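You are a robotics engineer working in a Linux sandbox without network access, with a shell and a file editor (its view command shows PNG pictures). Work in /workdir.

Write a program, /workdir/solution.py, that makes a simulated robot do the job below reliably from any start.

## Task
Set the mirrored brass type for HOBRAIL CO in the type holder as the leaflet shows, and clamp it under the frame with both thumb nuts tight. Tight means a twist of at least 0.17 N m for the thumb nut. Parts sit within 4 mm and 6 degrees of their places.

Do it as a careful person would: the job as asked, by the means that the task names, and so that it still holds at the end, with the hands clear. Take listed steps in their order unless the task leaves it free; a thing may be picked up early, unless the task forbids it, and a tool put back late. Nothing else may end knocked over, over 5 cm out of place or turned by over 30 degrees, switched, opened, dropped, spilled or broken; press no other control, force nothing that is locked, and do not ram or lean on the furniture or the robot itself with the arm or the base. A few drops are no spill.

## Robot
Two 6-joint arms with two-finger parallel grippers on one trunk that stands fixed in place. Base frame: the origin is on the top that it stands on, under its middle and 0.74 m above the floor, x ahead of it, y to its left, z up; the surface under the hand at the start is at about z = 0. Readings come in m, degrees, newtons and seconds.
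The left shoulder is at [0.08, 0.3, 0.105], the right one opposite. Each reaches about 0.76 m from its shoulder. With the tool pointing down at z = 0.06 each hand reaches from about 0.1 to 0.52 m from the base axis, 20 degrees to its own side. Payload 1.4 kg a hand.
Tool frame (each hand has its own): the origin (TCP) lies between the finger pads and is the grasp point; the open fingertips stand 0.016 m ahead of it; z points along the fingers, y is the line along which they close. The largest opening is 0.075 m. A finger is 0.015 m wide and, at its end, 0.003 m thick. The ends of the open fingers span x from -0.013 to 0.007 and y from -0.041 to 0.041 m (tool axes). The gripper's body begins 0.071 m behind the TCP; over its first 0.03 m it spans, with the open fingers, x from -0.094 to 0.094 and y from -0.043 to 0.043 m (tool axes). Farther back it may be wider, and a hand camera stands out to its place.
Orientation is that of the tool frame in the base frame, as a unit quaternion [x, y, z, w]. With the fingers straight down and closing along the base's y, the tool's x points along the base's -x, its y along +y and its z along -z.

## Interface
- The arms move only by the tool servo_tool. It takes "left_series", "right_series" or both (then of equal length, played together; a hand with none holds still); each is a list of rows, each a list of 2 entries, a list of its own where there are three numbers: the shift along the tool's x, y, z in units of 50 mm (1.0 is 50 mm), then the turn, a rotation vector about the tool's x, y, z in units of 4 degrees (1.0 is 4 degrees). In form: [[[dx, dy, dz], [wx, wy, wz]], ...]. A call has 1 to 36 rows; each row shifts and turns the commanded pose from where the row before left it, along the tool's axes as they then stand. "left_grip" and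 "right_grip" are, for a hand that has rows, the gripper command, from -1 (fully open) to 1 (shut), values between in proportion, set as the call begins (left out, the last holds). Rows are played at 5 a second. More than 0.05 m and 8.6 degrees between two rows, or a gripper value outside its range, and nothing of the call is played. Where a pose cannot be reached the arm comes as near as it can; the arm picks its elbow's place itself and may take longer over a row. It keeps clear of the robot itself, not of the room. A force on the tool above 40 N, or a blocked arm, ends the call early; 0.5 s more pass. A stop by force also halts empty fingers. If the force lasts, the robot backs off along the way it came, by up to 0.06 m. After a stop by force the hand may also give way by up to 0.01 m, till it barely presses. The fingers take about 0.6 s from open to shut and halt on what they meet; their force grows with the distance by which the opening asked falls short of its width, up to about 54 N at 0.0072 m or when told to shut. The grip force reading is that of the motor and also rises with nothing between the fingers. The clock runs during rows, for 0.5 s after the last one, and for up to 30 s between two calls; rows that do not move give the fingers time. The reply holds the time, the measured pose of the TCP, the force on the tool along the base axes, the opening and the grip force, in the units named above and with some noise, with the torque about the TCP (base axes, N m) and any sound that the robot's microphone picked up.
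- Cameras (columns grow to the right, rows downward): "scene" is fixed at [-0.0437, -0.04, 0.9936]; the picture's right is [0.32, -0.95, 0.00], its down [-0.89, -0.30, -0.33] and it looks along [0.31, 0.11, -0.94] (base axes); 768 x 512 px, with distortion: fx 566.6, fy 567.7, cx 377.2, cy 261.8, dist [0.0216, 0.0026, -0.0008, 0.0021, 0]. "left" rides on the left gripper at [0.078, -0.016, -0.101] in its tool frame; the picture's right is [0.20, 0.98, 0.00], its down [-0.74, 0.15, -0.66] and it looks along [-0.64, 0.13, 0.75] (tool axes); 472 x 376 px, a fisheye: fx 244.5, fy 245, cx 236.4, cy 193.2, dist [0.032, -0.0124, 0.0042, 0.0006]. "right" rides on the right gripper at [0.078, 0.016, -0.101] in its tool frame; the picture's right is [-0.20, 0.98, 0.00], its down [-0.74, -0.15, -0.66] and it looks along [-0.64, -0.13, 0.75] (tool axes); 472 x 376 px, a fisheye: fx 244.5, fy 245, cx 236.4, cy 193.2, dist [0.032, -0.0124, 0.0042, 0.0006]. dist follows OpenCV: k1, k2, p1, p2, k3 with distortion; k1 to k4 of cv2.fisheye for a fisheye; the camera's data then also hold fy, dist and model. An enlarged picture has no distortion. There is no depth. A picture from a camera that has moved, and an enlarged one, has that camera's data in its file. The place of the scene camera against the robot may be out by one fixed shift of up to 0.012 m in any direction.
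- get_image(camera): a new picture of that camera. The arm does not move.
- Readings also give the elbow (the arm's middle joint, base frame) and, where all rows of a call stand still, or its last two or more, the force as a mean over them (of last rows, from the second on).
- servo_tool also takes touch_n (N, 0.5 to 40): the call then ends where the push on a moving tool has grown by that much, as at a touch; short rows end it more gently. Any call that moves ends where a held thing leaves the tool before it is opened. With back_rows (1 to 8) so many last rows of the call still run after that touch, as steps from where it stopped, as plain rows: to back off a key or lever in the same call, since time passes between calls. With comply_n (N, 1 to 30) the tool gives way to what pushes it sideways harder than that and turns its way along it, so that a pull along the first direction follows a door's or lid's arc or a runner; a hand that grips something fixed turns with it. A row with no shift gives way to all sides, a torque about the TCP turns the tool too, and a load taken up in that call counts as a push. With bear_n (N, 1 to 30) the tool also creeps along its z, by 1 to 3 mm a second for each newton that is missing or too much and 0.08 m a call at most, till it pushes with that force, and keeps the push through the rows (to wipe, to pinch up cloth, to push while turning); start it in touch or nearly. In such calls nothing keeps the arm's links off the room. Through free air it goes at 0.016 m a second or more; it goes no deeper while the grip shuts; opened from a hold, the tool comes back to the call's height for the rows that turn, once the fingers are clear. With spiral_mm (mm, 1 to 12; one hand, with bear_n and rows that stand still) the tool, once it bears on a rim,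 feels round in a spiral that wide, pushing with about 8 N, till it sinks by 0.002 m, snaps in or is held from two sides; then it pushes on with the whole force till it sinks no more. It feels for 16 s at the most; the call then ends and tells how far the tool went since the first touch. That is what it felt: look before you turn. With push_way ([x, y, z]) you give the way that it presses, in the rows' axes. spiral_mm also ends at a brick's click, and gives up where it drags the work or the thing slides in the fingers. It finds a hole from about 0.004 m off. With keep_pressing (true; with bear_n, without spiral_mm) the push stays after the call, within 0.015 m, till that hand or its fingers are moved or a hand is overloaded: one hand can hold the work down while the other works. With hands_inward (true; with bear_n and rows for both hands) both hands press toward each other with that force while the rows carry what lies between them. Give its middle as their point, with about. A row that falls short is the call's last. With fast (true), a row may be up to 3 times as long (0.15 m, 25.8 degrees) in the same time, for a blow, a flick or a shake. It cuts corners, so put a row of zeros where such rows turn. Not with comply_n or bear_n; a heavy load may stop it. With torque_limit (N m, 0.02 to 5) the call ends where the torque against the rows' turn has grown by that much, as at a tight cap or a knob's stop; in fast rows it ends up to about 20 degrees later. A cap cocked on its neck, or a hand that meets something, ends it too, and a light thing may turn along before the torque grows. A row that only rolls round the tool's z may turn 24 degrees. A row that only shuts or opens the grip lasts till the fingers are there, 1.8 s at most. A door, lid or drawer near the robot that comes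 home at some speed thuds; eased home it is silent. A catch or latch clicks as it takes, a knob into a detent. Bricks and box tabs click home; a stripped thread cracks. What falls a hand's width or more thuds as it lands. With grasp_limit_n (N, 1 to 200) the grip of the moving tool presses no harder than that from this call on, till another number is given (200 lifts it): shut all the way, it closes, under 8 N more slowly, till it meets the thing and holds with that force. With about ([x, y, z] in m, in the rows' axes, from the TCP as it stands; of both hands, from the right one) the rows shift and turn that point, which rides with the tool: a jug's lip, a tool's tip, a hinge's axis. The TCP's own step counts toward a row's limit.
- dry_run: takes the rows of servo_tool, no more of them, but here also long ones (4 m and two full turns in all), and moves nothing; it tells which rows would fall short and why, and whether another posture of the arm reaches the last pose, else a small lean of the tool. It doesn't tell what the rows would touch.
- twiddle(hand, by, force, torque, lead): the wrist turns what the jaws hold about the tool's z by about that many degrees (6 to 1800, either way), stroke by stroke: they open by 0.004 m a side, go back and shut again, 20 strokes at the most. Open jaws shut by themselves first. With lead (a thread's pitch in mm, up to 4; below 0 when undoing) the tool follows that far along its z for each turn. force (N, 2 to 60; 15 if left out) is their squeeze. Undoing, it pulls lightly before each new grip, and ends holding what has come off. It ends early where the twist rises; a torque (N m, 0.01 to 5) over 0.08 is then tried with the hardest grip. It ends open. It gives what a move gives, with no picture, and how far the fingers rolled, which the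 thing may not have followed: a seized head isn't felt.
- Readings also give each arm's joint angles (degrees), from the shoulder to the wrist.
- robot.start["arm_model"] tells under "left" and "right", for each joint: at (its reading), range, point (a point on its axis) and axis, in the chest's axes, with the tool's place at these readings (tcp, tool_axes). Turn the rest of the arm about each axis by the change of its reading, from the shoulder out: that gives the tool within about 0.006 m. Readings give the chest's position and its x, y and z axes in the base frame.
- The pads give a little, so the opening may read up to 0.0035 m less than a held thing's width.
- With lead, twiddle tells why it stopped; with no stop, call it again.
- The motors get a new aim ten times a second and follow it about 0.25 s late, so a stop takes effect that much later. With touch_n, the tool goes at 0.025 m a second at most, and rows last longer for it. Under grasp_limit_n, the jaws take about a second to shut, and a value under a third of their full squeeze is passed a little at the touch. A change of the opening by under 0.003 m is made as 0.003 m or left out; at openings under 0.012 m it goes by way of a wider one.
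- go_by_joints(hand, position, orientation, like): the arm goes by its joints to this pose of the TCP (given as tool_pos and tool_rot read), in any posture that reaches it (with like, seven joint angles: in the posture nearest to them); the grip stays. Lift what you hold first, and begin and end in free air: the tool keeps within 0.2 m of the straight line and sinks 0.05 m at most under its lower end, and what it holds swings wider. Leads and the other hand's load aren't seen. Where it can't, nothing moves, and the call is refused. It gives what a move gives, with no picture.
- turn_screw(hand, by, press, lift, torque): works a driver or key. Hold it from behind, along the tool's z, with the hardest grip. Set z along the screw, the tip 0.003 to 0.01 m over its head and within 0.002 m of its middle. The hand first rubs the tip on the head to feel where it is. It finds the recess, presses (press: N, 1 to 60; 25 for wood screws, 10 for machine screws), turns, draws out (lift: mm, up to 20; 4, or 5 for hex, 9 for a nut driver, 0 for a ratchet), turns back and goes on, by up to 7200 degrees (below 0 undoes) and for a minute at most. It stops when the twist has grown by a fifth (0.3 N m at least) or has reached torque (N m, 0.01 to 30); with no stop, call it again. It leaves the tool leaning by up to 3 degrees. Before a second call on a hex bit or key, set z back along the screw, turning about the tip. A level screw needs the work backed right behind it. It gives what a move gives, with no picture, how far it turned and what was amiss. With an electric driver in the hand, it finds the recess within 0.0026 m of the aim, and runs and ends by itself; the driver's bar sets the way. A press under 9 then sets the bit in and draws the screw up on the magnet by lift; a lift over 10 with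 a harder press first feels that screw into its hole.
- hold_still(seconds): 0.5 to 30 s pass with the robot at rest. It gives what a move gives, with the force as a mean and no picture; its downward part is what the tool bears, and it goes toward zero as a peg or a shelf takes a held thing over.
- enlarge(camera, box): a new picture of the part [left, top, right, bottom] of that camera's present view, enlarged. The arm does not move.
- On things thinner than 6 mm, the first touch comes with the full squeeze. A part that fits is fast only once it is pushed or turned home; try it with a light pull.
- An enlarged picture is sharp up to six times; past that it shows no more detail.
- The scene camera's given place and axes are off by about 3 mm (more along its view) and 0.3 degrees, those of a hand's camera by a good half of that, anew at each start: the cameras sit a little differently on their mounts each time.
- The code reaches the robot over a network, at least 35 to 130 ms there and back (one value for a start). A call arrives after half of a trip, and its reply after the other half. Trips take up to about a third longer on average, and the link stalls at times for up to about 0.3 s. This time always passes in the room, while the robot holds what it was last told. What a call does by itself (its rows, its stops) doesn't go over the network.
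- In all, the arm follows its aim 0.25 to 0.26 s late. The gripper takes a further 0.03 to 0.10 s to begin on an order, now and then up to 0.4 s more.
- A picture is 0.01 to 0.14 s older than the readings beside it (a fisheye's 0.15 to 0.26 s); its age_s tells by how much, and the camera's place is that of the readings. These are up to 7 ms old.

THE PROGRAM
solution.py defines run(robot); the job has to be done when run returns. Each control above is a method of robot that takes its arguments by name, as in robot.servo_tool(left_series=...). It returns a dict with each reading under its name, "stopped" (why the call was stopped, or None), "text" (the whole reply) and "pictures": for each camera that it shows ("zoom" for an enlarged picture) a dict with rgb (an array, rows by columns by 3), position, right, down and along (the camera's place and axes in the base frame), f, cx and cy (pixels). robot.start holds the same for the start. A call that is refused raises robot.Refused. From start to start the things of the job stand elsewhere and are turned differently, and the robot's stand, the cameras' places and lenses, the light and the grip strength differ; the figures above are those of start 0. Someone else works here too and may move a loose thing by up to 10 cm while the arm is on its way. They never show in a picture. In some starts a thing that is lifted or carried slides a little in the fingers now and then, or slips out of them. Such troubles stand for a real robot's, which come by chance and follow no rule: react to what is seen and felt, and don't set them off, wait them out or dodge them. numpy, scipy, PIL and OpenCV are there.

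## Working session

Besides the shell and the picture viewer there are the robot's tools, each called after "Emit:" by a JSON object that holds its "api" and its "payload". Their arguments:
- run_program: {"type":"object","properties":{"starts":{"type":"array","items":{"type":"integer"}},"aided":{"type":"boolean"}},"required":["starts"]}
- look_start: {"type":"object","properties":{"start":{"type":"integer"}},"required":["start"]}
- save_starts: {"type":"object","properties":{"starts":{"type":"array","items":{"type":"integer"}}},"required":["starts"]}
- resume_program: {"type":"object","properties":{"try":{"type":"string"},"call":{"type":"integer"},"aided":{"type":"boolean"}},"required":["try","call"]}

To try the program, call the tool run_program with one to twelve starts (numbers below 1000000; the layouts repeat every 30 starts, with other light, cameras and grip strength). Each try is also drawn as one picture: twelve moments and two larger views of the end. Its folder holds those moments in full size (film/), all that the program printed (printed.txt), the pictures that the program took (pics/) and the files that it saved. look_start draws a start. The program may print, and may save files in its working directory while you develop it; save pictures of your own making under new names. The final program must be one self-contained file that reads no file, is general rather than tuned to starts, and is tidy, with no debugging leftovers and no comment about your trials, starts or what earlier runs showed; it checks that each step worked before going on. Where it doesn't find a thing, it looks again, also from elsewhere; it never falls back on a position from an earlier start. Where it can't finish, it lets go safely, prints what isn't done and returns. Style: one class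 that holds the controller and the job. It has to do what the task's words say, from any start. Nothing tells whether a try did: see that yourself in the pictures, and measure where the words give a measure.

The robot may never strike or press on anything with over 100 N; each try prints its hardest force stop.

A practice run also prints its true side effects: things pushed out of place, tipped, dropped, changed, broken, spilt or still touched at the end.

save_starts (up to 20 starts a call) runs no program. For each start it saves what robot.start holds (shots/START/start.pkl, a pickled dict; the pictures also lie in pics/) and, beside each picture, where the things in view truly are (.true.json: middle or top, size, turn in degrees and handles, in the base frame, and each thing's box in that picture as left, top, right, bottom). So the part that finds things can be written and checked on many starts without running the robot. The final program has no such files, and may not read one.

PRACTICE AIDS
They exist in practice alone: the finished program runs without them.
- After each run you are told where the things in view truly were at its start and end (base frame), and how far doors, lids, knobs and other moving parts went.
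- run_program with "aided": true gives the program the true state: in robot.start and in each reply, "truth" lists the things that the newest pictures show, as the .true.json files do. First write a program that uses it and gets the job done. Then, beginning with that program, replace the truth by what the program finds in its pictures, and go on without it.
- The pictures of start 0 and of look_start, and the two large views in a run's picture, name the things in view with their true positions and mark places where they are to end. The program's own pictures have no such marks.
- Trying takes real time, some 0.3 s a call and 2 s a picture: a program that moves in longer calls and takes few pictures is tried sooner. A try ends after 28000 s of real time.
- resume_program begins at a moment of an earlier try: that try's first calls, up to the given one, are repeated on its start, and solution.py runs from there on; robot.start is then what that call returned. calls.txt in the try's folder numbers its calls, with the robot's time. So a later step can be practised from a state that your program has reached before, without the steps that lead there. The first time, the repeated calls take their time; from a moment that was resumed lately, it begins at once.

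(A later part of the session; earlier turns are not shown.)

View /workdir/dev/sheet0.png

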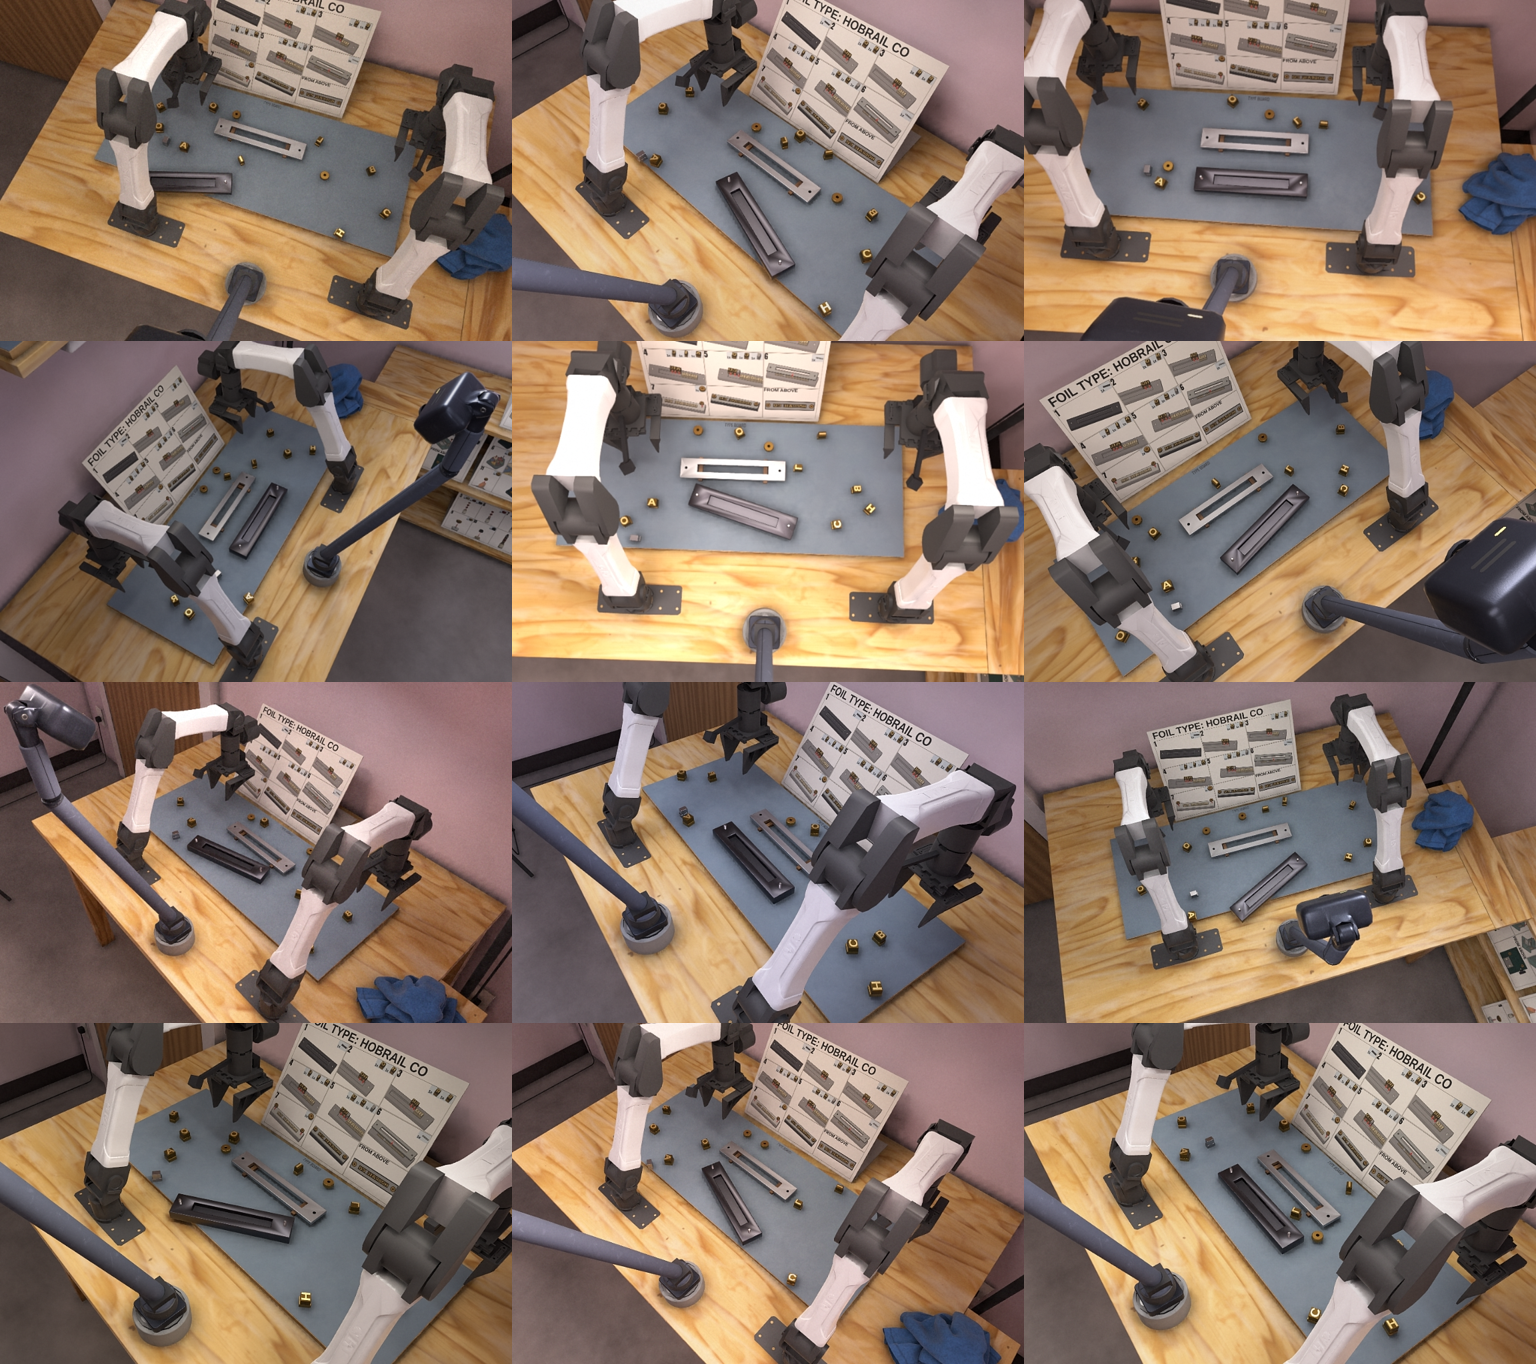

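View /workdir/dev/sheet1.png

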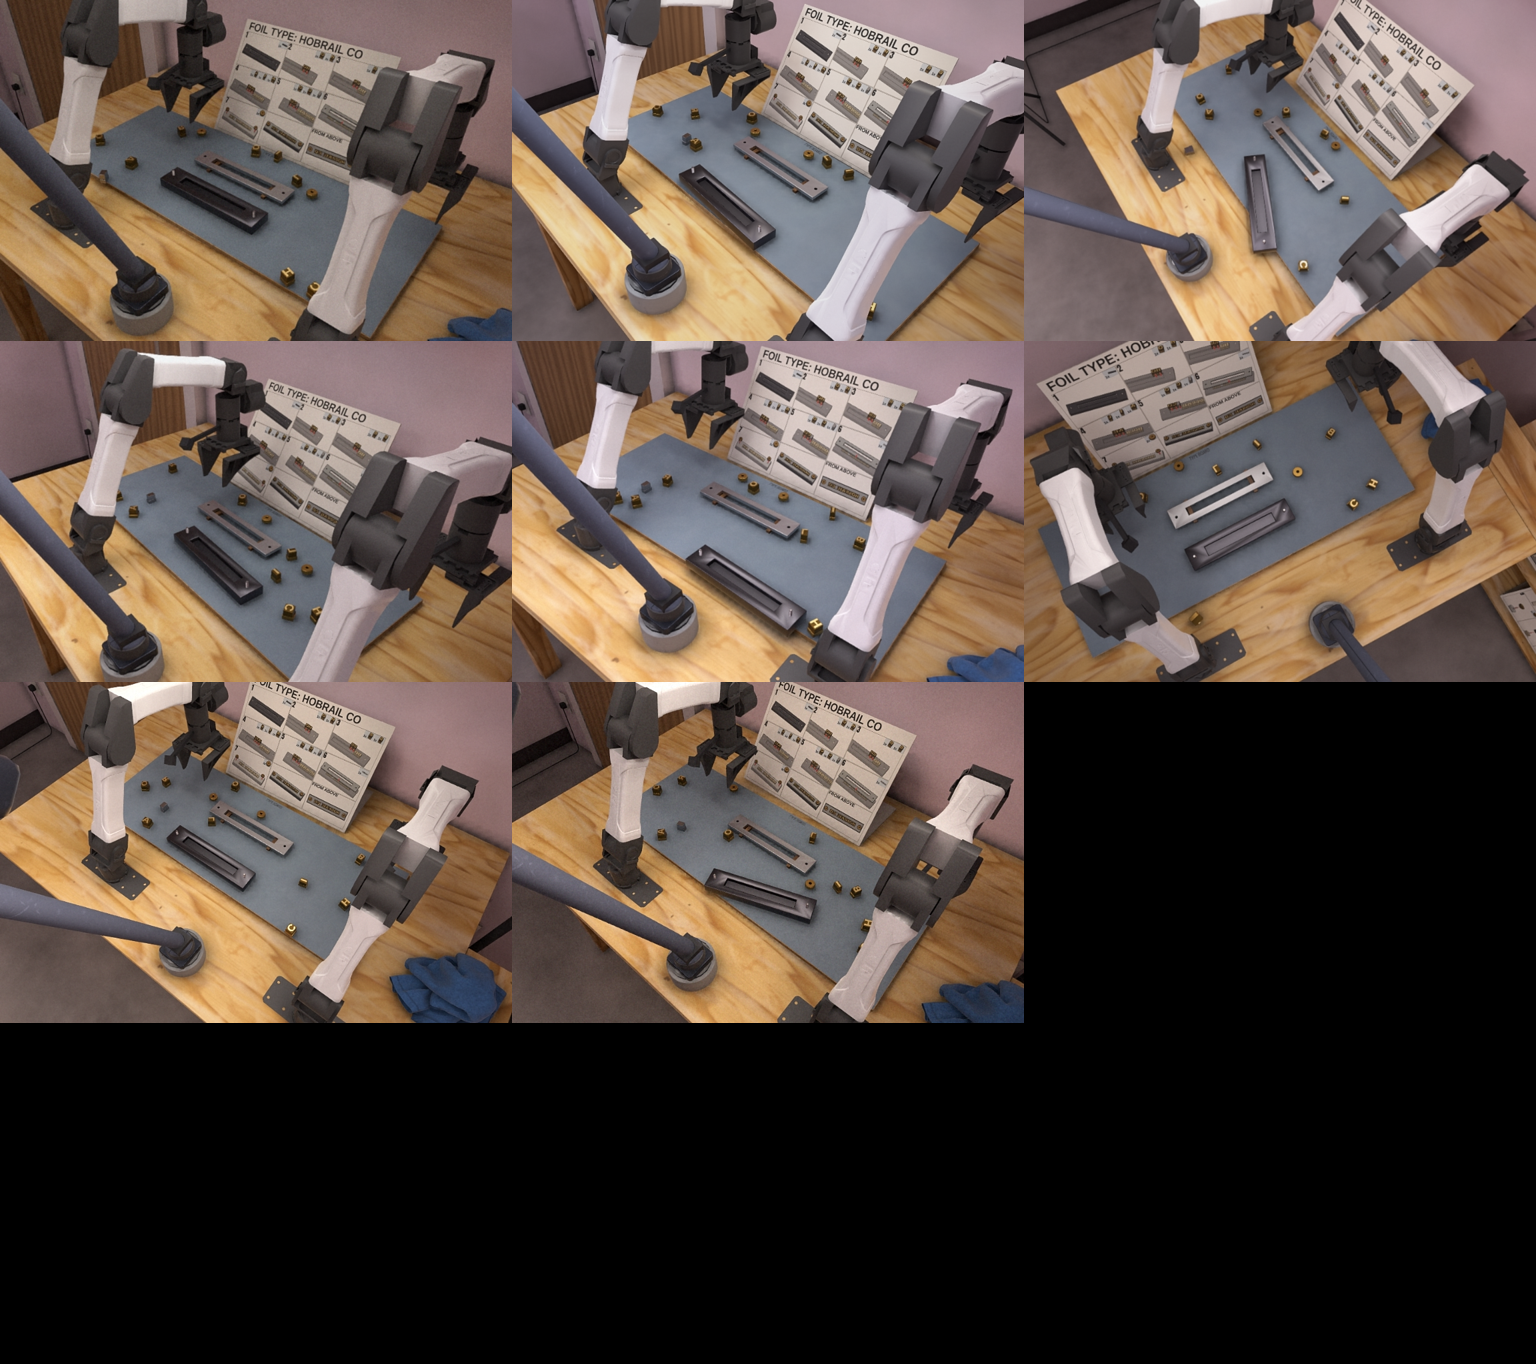

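```bash
cd /workdir; ls runs/004_start1/pics; python3 - <<'EOF'
from PIL import Image
d='/workdir/runs/004_start1/pics/'
def sheet(idx,name):
    W=Image.new('RGB',(768*2,512*((len(idx)+1)//2)))
    for j,i in enumerate(idx):
        W.paste(Image.open(d+f'{i:03d}_zoom.png'),((j%2)*768,(j//2)*512))
    W.save('/workdir/dev/'+name)
sheet([1,2,3,4,5,6],'a.png')
sheet([7,8,9,10,11],'b.png')
EOF
```

```text
000_left.json
000_left.png
000_right.json
000_right.png
000_scene.json
000_scene.png
001_zoom.json
001_zoom.png
002_zoom.json
002_zoom.png
003_zoom.json
003_zoom.png
004_zoom.json
004_zoom.png
005_zoom.json
005_zoom.png
006_zoom.json
006_zoom.png
007_zoom.json
007_zoom.png
008_zoom.json
008_zoom.png
009_zoom.json
009_zoom.png
010_zoom.json
010_zoom.png
011_zoom.json
011_zoom.png
```

View /workdir/dev/a.png

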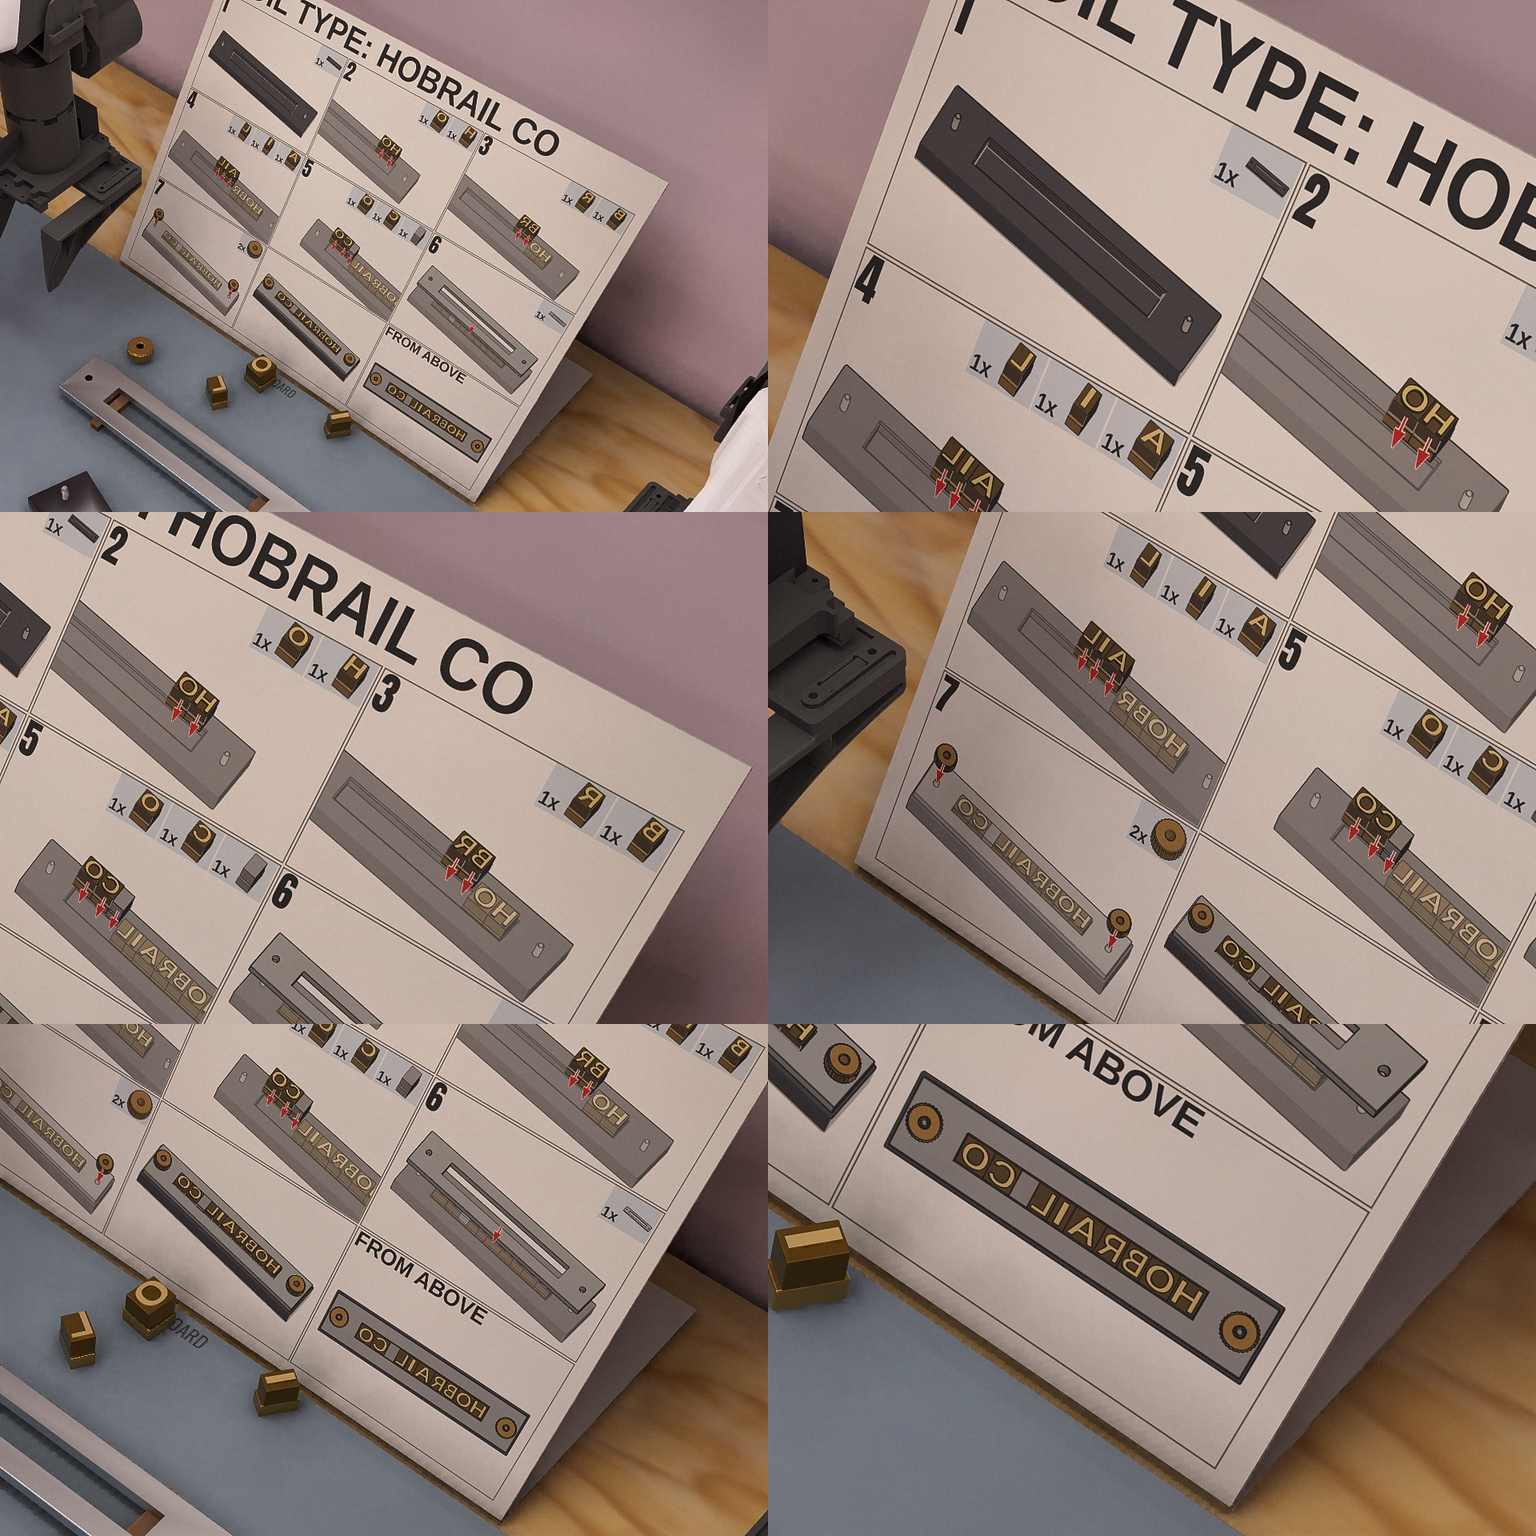

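View /workdir/dev/b.png

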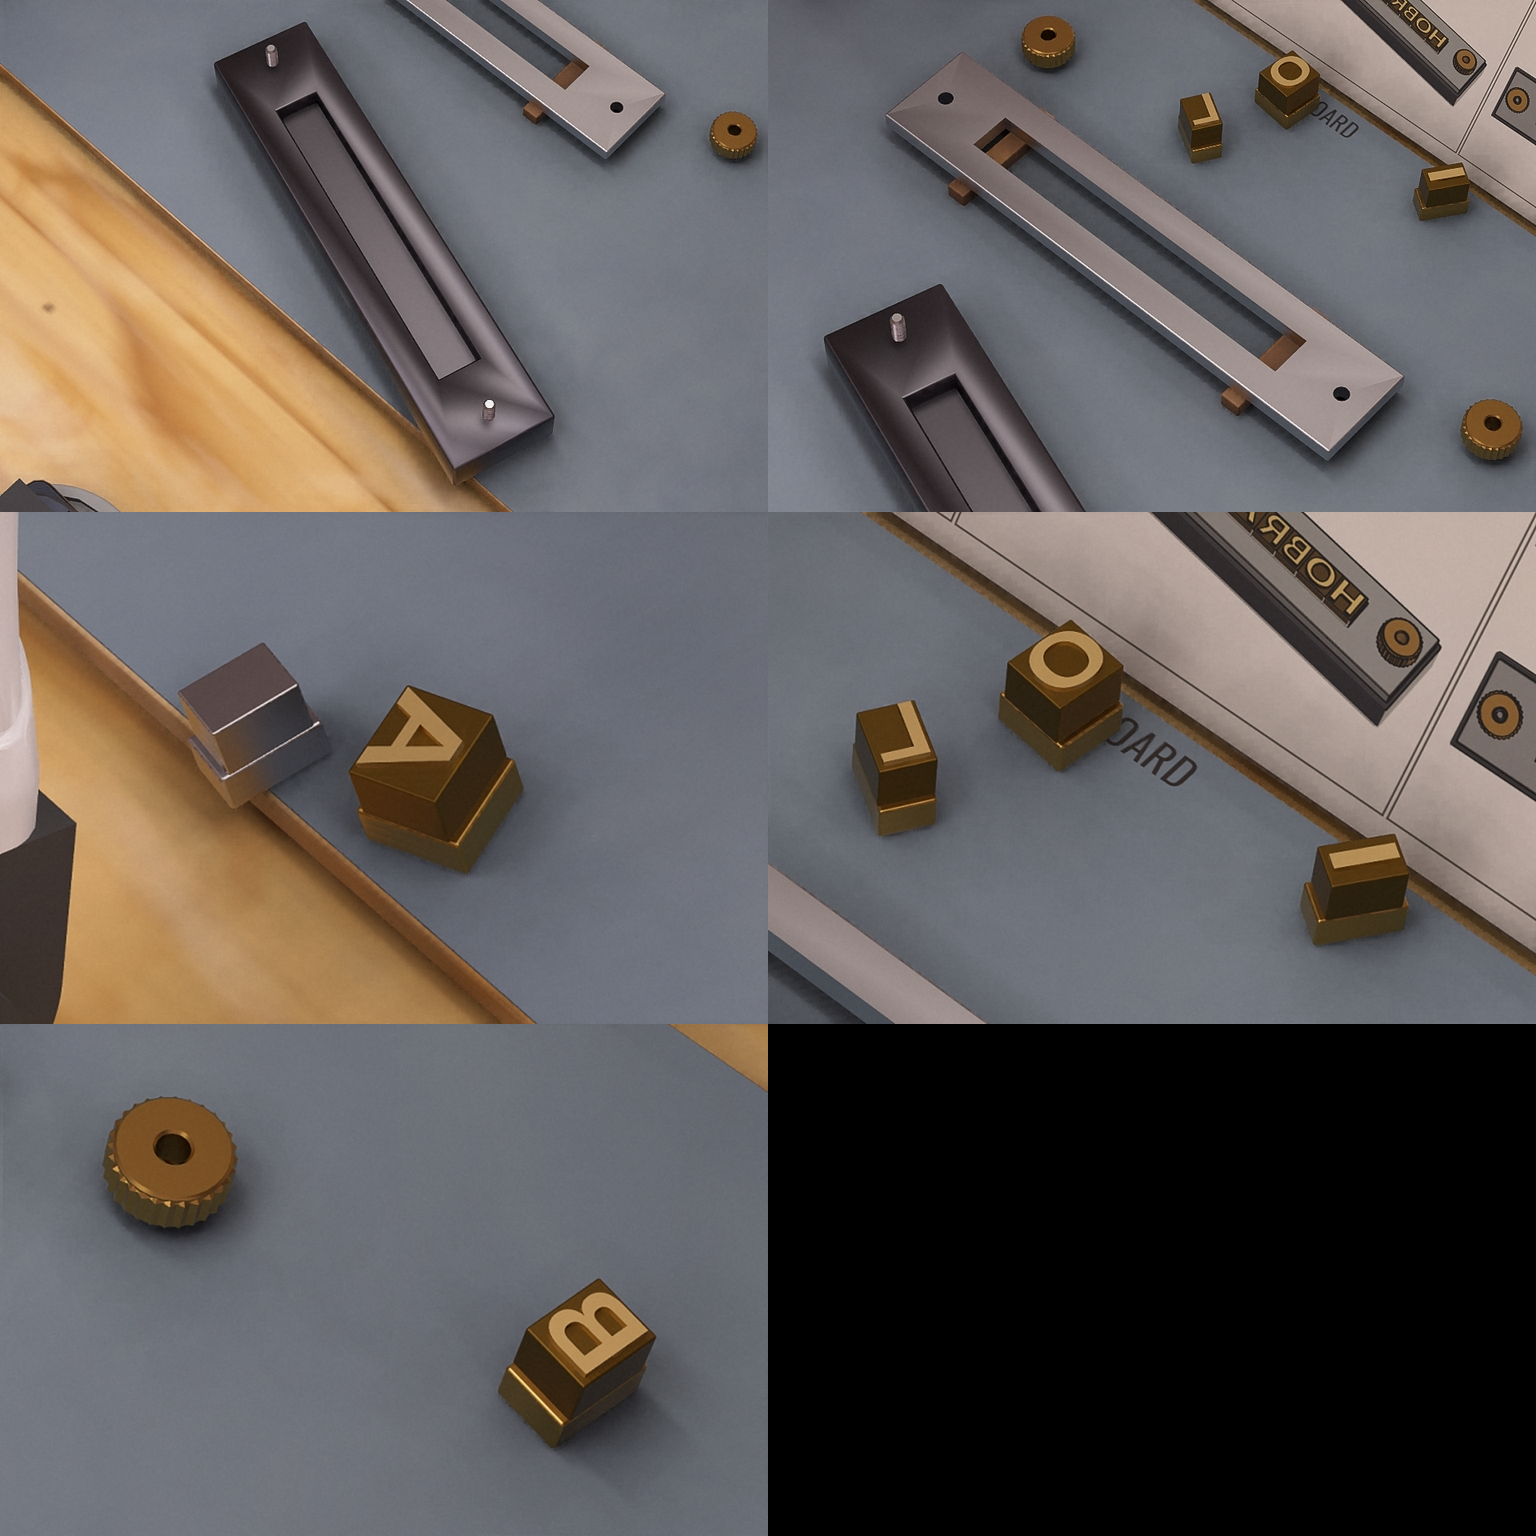

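```bash
cd /workdir; python3 - <<'EOF'
import json,numpy as np
for i in range(20):
    T={}
    for c in ['scene','left','right']:
        for t in json.load(open(f'shots/{i}/pics/000_{c}.true.json'))['things']:
            T[(t['name'],tuple(t['centre']))]=t
    print('---',i,len(T))
    print('; '.join(f"{k[0].replace('letter ','').replace(' block','')} {t['centre'][0]:.3f},{t['centre'][1]:.3f},{t['centre'][2]:.3f} {t.get('yaw')} {('T%d'%t['tilt']) if t.get('tilt') else ''}" for k,t in T.items() if 'shirt' not in k[0]))
EOF
```

```text
--- 0 16
type holder 0.192,0.244,0.030 107.0 ; h 0.193,-0.185,0.024 -17.0 ; o 0.322,0.369,0.024 -70.0 ; b 0.385,-0.223,0.024 -55.0 ; r 0.383,0.391,0.024 51.0 ; a 0.290,0.280,0.024 -90.0 ; i 0.302,0.118,0.024 -47.0 ; l 0.425,-0.069,0.024 -108.0 ; spacer 0.290,0.335,0.024 -90.0 ; c 0.282,-0.284,0.024 66.0 ; o 0.431,0.247,0.024 80.0 ; clamp frame 0.380,0.090,0.024 -90.0 ; thumb nut 0.431,0.177,0.020 -98.0 ; thumb nut 0.333,-0.109,0.020 -6.0 ; type board 0.345,0.090,0.010 -90.0 
--- 1 16
type holder 0.238,0.018,0.030 -108.0 ; h 0.195,-0.214,0.024 -19.0 ; o 0.319,0.417,0.024 -143.0 ; b 0.428,-0.162,0.024 -102.0 ; r 0.406,0.411,0.024 -139.0 ; a 0.200,0.303,0.024 -160.0 ; i 0.493,0.010,0.024 -126.0 ; l 0.448,0.112,0.024 -32.0 ; spacer 0.185,0.338,0.024 -98.0 ; c 0.340,-0.208,0.024 144.0 ; o 0.491,0.097,0.024 173.0 ; clamp frame 0.380,0.090,0.024 -90.0 ; thumb nut 0.439,0.197,0.020 96.0 ; thumb nut 0.412,-0.079,0.020 61.0 ; type board 0.345,0.090,0.010 -90.0 
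--- 2 16
type holder 0.219,-0.022,0.030 -91.0 ; o 0.223,0.373,0.024 -101.0 ; b 0.292,-0.372,0.024 -72.0 ; r 0.407,0.260,0.024 -122.0 ; a 0.207,0.189,0.024 -110.0 ; i 0.375,-0.186,0.024 176.0 ; l 0.378,-0.122,0.024 131.0 ; spacer 0.237,0.223,0.024 -91.0 ; c 0.204,-0.410,0.024 -137.0 ; o 0.427,0.039,0.024 -126.0 ; clamp frame 0.324,-0.023,0.024 -91.0 ; thumb nut 0.249,0.177,0.020 -162.0 ; thumb nut 0.397,-0.053,0.020 -41.0 ; type board 0.289,-0.022,0.010 -91.0 ; type leaflet 0.565,-0.010,0.133 -90.0 
--- 3 16
type holder 0.222,-0.054,0.030 -90.0 ; h 0.197,-0.368,0.024 26.0 ; o 0.244,0.287,0.024 82.0 ; b 0.351,-0.369,0.024 148.0 ; r 0.297,0.275,0.024 -118.0 ; a 0.130,0.177,0.024 -23.0 ; i 0.384,-0.144,0.024 136.0 ; l 0.336,-0.228,0.024 43.0 ; spacer 0.237,0.158,0.024 165.0 ; c 0.261,-0.316,0.024 150.0 ; o 0.427,0.105,0.024 45.0 ; clamp frame 0.327,-0.053,0.024 -90.0 ; thumb nut 0.427,-0.150,0.020 -31.0 ; thumb nut 0.424,-0.069,0.020 101.0 ; type leaflet 0.565,-0.060,0.133 -90.0 ; type board 0.292,-0.053,0.010 -90.0 
--- 4 16
type holder 0.276,0.061,0.030 73.0 ; h 0.293,-0.244,0.024 -132.0 ; o 0.243,0.342,0.024 30.0 ; b 0.340,-0.213,0.024 6.0 ; r 0.382,0.348,0.024 101.0 ; a 0.290,0.280,0.024 -90.0 ; i 0.475,-0.127,0.024 5.0 ; l 0.389,-0.070,0.024 179.0 ; spacer 0.203,0.316,0.024 175.0 ; c 0.252,-0.165,0.024 -170.0 ; o 0.474,0.078,0.024 -149.0 ; clamp frame 0.380,0.090,0.024 -90.0 ; thumb nut 0.478,0.182,0.020 154.0 ; thumb nut 0.442,0.004,0.020 20.0 ; type board 0.345,0.090,0.010 -90.0 
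--- 5 16
type holder 0.236,-0.010,0.030 101.0 ; h 0.244,-0.264,0.024 116.0 ; o 0.219,0.394,0.024 -60.0 ; b 0.345,-0.336,0.024 148.0 ; r 0.350,0.288,0.024 61.0 ; a 0.256,0.256,0.024 -102.0 ; i 0.410,0.022,0.024 100.0 ; l 0.328,-0.151,0.024 109.0 ; spacer 0.203,0.265,0.024 161.0 ; c 0.202,-0.226,0.024 -68.0 ; o 0.386,0.216,0.024 -166.0 ; clamp frame 0.358,0.022,0.024 -88.0 ; thumb nut 0.443,0.233,0.020 -152.0 ; thumb nut 0.450,-0.154,0.020 -50.0 ; type board 0.323,0.021,0.010 -88.0 
--- 6 16
type holder 0.275,0.116,0.030 -74.0 ; h 0.257,-0.207,0.024 28.0 ; o 0.328,0.426,0.024 -132.0 ; b 0.373,-0.259,0.024 -8.0 ; r 0.493,0.362,0.024 -152.0 ; a 0.292,0.316,0.024 96.0 ; i 0.469,-0.084,0.024 80.0 ; l 0.332,-0.122,0.024 25.0 ; spacer 0.220,0.302,0.024 -107.0 ; c 0.226,-0.258,0.024 47.0 ; o 0.466,0.160,0.024 -179.0 ; clamp frame 0.380,0.090,0.024 -90.0 ; thumb nut 0.453,0.209,0.020 -28.0 ; thumb nut 0.480,-0.028,0.020 -105.0 ; type board 0.345,0.090,0.010 -90.0 ; type leaflet 0.624,0.192,0.133 -90.0 
--- 7 16
type holder 0.275,0.040,0.030 -90.0 ; h 0.282,-0.355,0.024 -123.0 ; o 0.294,0.430,0.024 -50.0 ; b 0.366,-0.282,0.024 -178.0 ; r 0.362,0.375,0.024 -96.0 ; a 0.219,0.246,0.024 -166.0 ; i 0.494,-0.078,0.024 -43.0 ; l 0.459,-0.115,0.024 -114.0 ; spacer 0.224,0.282,0.024 -89.0 ; c 0.308,-0.267,0.024 -124.0 ; o 0.461,0.034,0.024 138.0 ; clamp frame 0.380,0.040,0.024 -90.0 ; thumb nut 0.433,0.096,0.020 19.0 ; thumb nut 0.461,-0.025,0.020 138.0 ; type board 0.345,0.040,0.010 -90.0 
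--- 8 16
type holder 0.167,0.024,0.030 116.0 ; h 0.190,-0.232,0.024 -32.0 ; o 0.261,0.390,0.024 -75.0 ; b 0.358,-0.306,0.024 48.0 ; r 0.308,0.384,0.024 88.0 ; a 0.142,0.263,0.024 177.0 ; i 0.421,-0.035,0.024 177.0 ; l 0.432,-0.102,0.024 -110.0 ; spacer 0.205,0.244,0.024 2.0 ; c 0.220,-0.306,0.024 168.0 ; o 0.360,0.232,0.024 -135.0 ; clamp frame 0.330,0.040,0.024 -90.0 ; thumb nut 0.399,0.163,0.020 4.0 ; thumb nut 0.418,0.042,0.020 -137.0 ; type board 0.295,0.040,0.010 -90.0 ; type leaflet 0.565,0.040,0.133 -90.0 
--- 9 16
type holder 0.238,0.090,0.030 123.0 ; h 0.211,-0.150,0.024 -138.0 ; o 0.327,0.375,0.024 -95.0 ; b 0.428,-0.159,0.024 -85.0 ; r 0.350,0.454,0.024 112.0 ; a 0.256,0.339,0.024 -4.0 ; i 0.450,0.097,0.024 -89.0 ; l 0.453,-0.068,0.024 37.0 ; spacer 0.191,0.299,0.024 56.0 ; c 0.332,-0.264,0.024 -79.0 ; o 0.412,0.284,0.024 17.0 ; clamp frame 0.375,0.094,0.024 -90.0 ; thumb nut 0.371,0.267,0.020 -5.0 ; thumb nut 0.469,0.021,0.020 -81.0 ; type board 0.340,0.094,0.010 -90.0 
--- 10 16
type holder 0.239,0.081,0.030 -110.0 ; h 0.319,-0.278,0.024 91.0 ; o 0.267,0.438,0.024 -85.0 ; b 0.413,-0.238,0.024 0.0 ; r 0.345,0.475,0.024 29.0 ; a 0.219,0.312,0.024 -144.0 ; i 0.466,-0.113,0.024 12.0 ; l 0.352,-0.062,0.024 -167.0 ; spacer 0.172,0.339,0.024 -35.0 ; c 0.181,-0.183,0.024 113.0 ; o 0.331,0.277,0.024 -113.0 ; clamp frame 0.365,0.100,0.024 -90.0 ; thumb nut 0.450,0.147,0.020 -71.0 ; thumb nut 0.446,0.215,0.020 -72.0 ; type board 0.330,0.100,0.010 -90.0 
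--- 11 16
type holder 0.275,0.090,0.030 -90.0 ; h 0.312,-0.283,0.024 -13.0 ; o 0.269,0.446,0.024 -33.0 ; b 0.446,-0.166,0.024 -10.0 ; r 0.449,0.392,0.024 66.0 ; a 0.217,0.330,0.024 -130.0 ; i 0.474,0.015,0.024 -42.0 ; l 0.329,0.023,0.024 -150.0 ; spacer 0.290,0.335,0.024 -90.0 ; c 0.213,-0.189,0.024 -146.0 ; o 0.482,0.280,0.024 -91.0 ; clamp frame 0.380,0.090,0.024 -90.0 ; thumb nut 0.478,0.181,0.020 -115.0 ; thumb nut 0.330,-0.051,0.020 -90.0 ; type board 0.345,0.090,0.010 -90.0 
--- 12 16
type holder 0.275,0.090,0.030 -90.0 ; h 0.194,-0.162,0.024 -19.0 ; o 0.273,0.469,0.024 47.0 ; b 0.477,-0.189,0.024 -15.0 ; r 0.431,0.335,0.024 157.0 ; a 0.255,0.328,0.024 -170.0 ; i 0.492,0.068,0.024 92.0 ; l 0.438,-0.022,0.024 166.0 ; spacer 0.182,0.337,0.024 -57.0 ; c 0.196,-0.217,0.024 -101.0 ; o 0.477,0.124,0.024 23.0 ; clamp frame 0.380,0.090,0.024 -90.0 ; thumb nut 0.464,0.294,0.020 -176.0 ; thumb nut 0.423,-0.071,0.020 84.0 ; type board 0.345,0.090,0.010 -90.0 
--- 13 16
type holder 0.211,0.075,0.030 87.0 ; h 0.225,-0.282,0.024 112.0 ; o 0.306,0.472,0.024 30.0 ; b 0.440,-0.177,0.024 109.0 ; r 0.371,0.394,0.024 -117.0 ; a 0.290,0.280,0.024 -90.0 ; i 0.473,-0.039,0.024 -118.0 ; l 0.472,0.024,0.024 160.0 ; spacer 0.288,0.314,0.024 98.0 ; c 0.243,-0.218,0.024 -50.0 ; o 0.468,0.278,0.024 12.0 ; clamp frame 0.380,0.090,0.024 -90.0 ; thumb nut 0.434,0.227,0.020 14.0 ; thumb nut 0.464,0.073,0.020 -83.0 ; type board 0.345,0.090,0.010 -90.0 
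--- 14 16
type holder 0.211,0.028,0.030 62.0 ; h 0.281,-0.237,0.024 118.0 ; o 0.255,0.401,0.024 -177.0 ; b 0.354,-0.248,0.024 -65.0 ; r 0.384,0.454,0.024 -32.0 ; a 0.248,0.337,0.024 140.0 ; i 0.386,-0.092,0.024 -128.0 ; l 0.471,0.094,0.024 18.0 ; spacer 0.144,0.273,0.007 112.0 T90; c 0.201,-0.166,0.024 58.0 ; o 0.430,0.217,0.024 64.0 ; clamp frame 0.375,0.093,0.024 -91.0 ; thumb nut 0.365,0.265,0.020 142.0 ; thumb nut 0.473,0.048,0.020 31.0 ; type board 0.340,0.094,0.010 -91.0 
--- 15 16
type holder 0.261,0.118,0.030 -94.0 ; h 0.311,-0.132,0.024 77.0 ; o 0.228,0.502,0.024 -98.0 ; b 0.404,-0.132,0.024 -103.0 ; r 0.422,0.538,0.024 89.0 ; a 0.223,0.405,0.024 50.0 ; i 0.328,-0.001,0.024 173.0 ; l 0.402,0.028,0.024 -116.0 ; spacer 0.290,0.435,0.024 -90.0 ; c 0.276,-0.092,0.024 29.0 ; o 0.464,0.271,0.024 -144.0 ; clamp frame 0.380,0.190,0.024 -90.0 ; thumb nut 0.455,0.167,0.020 -157.0 ; thumb nut 0.393,-0.027,0.020 -47.0 ; type board 0.345,0.190,0.010 -90.0 
--- 16 16
type holder 0.141,-0.052,0.030 87.0 ; h 0.147,-0.212,0.024 -111.0 ; o 0.169,0.356,0.024 59.0 ; b 0.382,-0.170,0.024 2.0 ; r 0.290,0.314,0.024 -76.0 ; a 0.188,0.310,0.024 -121.0 ; i 0.432,-0.074,0.024 -63.0 ; l 0.331,-0.065,0.024 117.0 ; spacer 0.240,0.335,0.024 -90.0 ; c 0.274,-0.261,0.024 75.0 ; o 0.398,0.128,0.024 174.0 ; clamp frame 0.330,0.090,0.024 -90.0 ; thumb nut 0.418,0.179,0.020 -112.0 ; thumb nut 0.417,0.052,0.020 -55.0 ; type board 0.295,0.090,0.010 -90.0 ; type leaflet 0.573,0.074,0.133 -90.0 
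--- 17 16
type holder 0.275,0.090,0.030 -90.0 ; h 0.237,-0.241,0.024 126.0 ; o 0.299,0.450,0.024 91.0 ; b 0.394,-0.215,0.024 -155.0 ; r 0.451,0.366,0.024 162.0 ; a 0.151,0.267,0.011 -73.0 T96; i 0.452,-0.044,0.024 -74.0 ; l 0.440,0.070,0.024 96.0 ; spacer 0.232,0.340,0.024 108.0 ; c 0.216,-0.177,0.024 107.0 ; o 0.461,0.258,0.024 -30.0 ; clamp frame 0.380,0.090,0.024 -90.0 ; thumb nut 0.491,0.147,0.020 -9.0 ; thumb nut 0.346,-0.099,0.020 -128.0 ; type board 0.345,0.090,0.010 -90.0 
--- 18 16
type holder 0.236,0.117,0.030 90.0 ; h 0.325,-0.237,0.024 -13.0 ; o 0.316,0.438,0.024 35.0 ; b 0.465,-0.207,0.024 84.0 ; r 0.366,0.399,0.024 83.0 ; a 0.220,0.333,0.024 -79.0 ; i 0.316,-0.124,0.024 -169.0 ; l 0.330,0.189,0.024 38.0 ; spacer 0.290,0.335,0.024 -90.0 ; c 0.191,-0.168,0.024 178.0 ; o 0.477,0.218,0.024 8.0 ; clamp frame 0.380,0.090,0.024 -90.0 ; thumb nut 0.406,0.246,0.020 -80.0 ; thumb nut 0.436,0.093,0.020 -27.0 ; type board 0.345,0.090,0.010 -90.0 
--- 19 16
type holder 0.220,0.002,0.030 109.0 ; h 0.308,-0.234,0.024 -157.0 ; o 0.309,0.467,0.024 119.0 ; b 0.370,-0.168,0.024 -114.0 ; r 0.384,0.442,0.024 12.0 ; a 0.201,0.324,0.024 46.0 ; i 0.355,-0.127,0.024 155.0 ; l 0.445,0.008,0.024 110.0 ; spacer 0.255,0.307,0.024 -164.0 ; c 0.255,-0.257,0.024 81.0 ; o 0.311,0.186,0.024 177.0 ; clamp frame 0.362,0.084,0.024 -90.0 ; thumb nut 0.460,0.302,0.020 176.0 ; thumb nut 0.321,-0.072,0.020 -5.0 ; type board 0.327,0.084,0.010 -90.0 
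```

View /workdir/runs/004_start1/film.png

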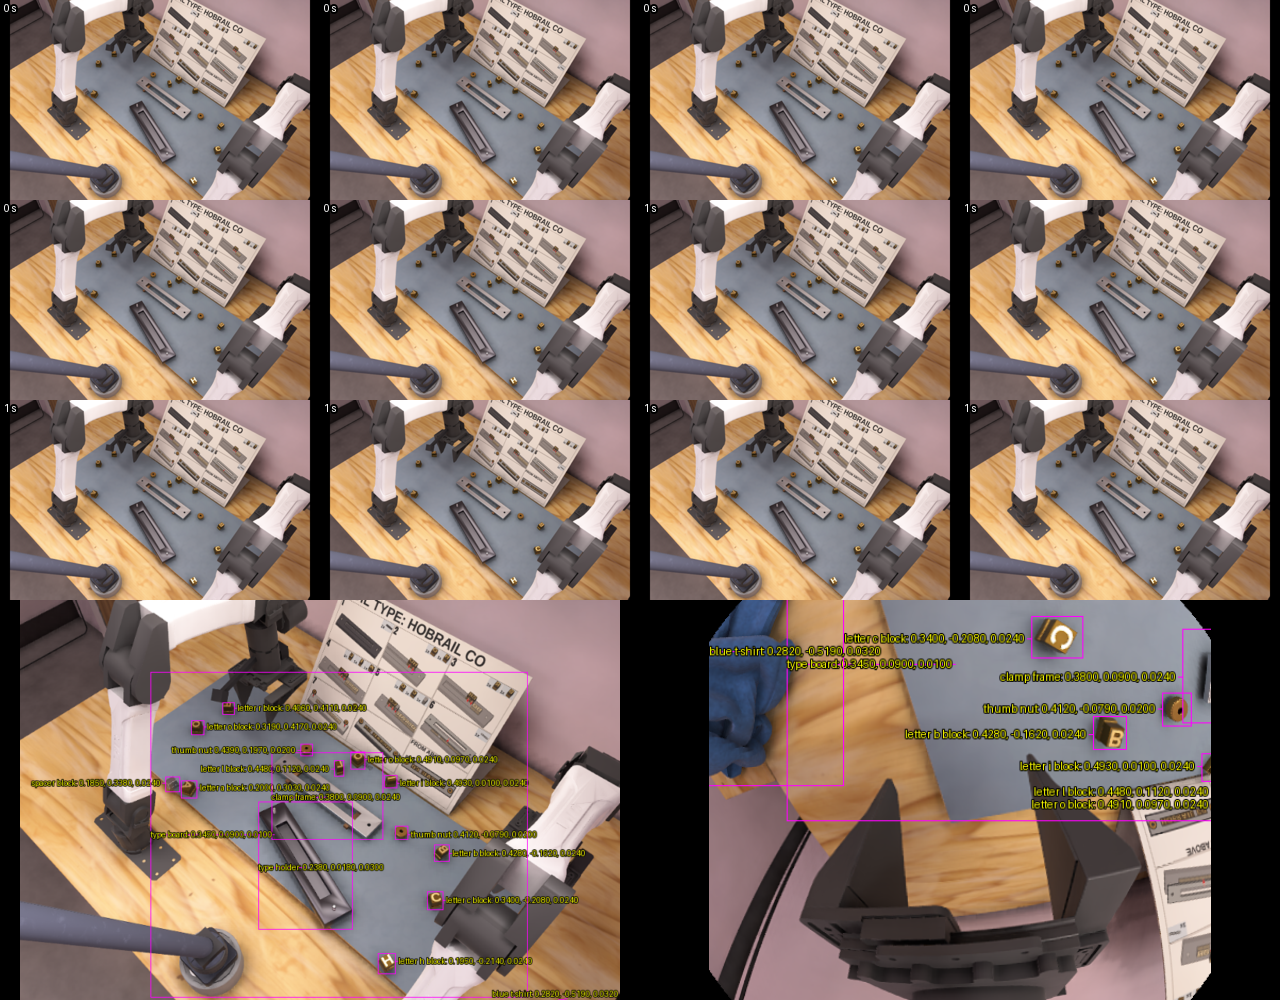

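```bash
cd /workdir; cat > solution.py <<'EOF'
import numpy as np, time, os
def run(robot):
    print(os.getcwd())
    def show(tag,f,**k):
        t=time.time()
        try: r=f(**k)
        except robot.Refused as e:
            print(tag,'REFUSED',e); return
        print('==',tag,'real %.2f'%(time.time()-t),list(r.keys()),{c:(p['rgb'].shape,p['f'],p['cx'],p['cy']) for c,p in r.get('pictures',{}).items()})
        print(r['text'])
        return r
    Z=[[0,0,0],[0,0,0]]
    show('still',robot.servo_tool,left_series=[Z])
    show('move',robot.servo_tool,left_series=[[[0.4,0,0.2],[0,0,0]]]*3)
    show('still',robot.servo_tool,left_series=[Z]*3)
    show('hold',robot.hold_still,seconds=0.5)
    show('img',robot.get_image,camera='left')
    show('enl',robot.enlarge,camera='left',box=[0,0,472,376])
    show('enl',robot.enlarge,camera='left',box=[140,0,340,200])
    show('grip',robot.servo_tool,left_series=[Z]*3,left_grip=0.0)
    show('enl',robot.enlarge,camera='left',box=[170,110,310,210])
    show('dry',robot.dry_run,left_series=[[[-3,0,0],[0,0,0]],[[-3,0,0],[0,0,0]]])
    show('gbj',robot.go_by_joints,hand='right',position=[0.3,-0.2,0.1],orientation=[0,1,0,0])
    show('gbj',robot.go_by_joints,hand='right',position=[0.301,-0.2,0.1],orientation=[0,1,0,0])
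    show('grip',robot.servo_tool,left_series=[Z]*3,left_grip=1.0)
    show('enl',robot.enlarge,camera='left',box=[170,110,310,210])
EOF
```

```text
(no output)
```

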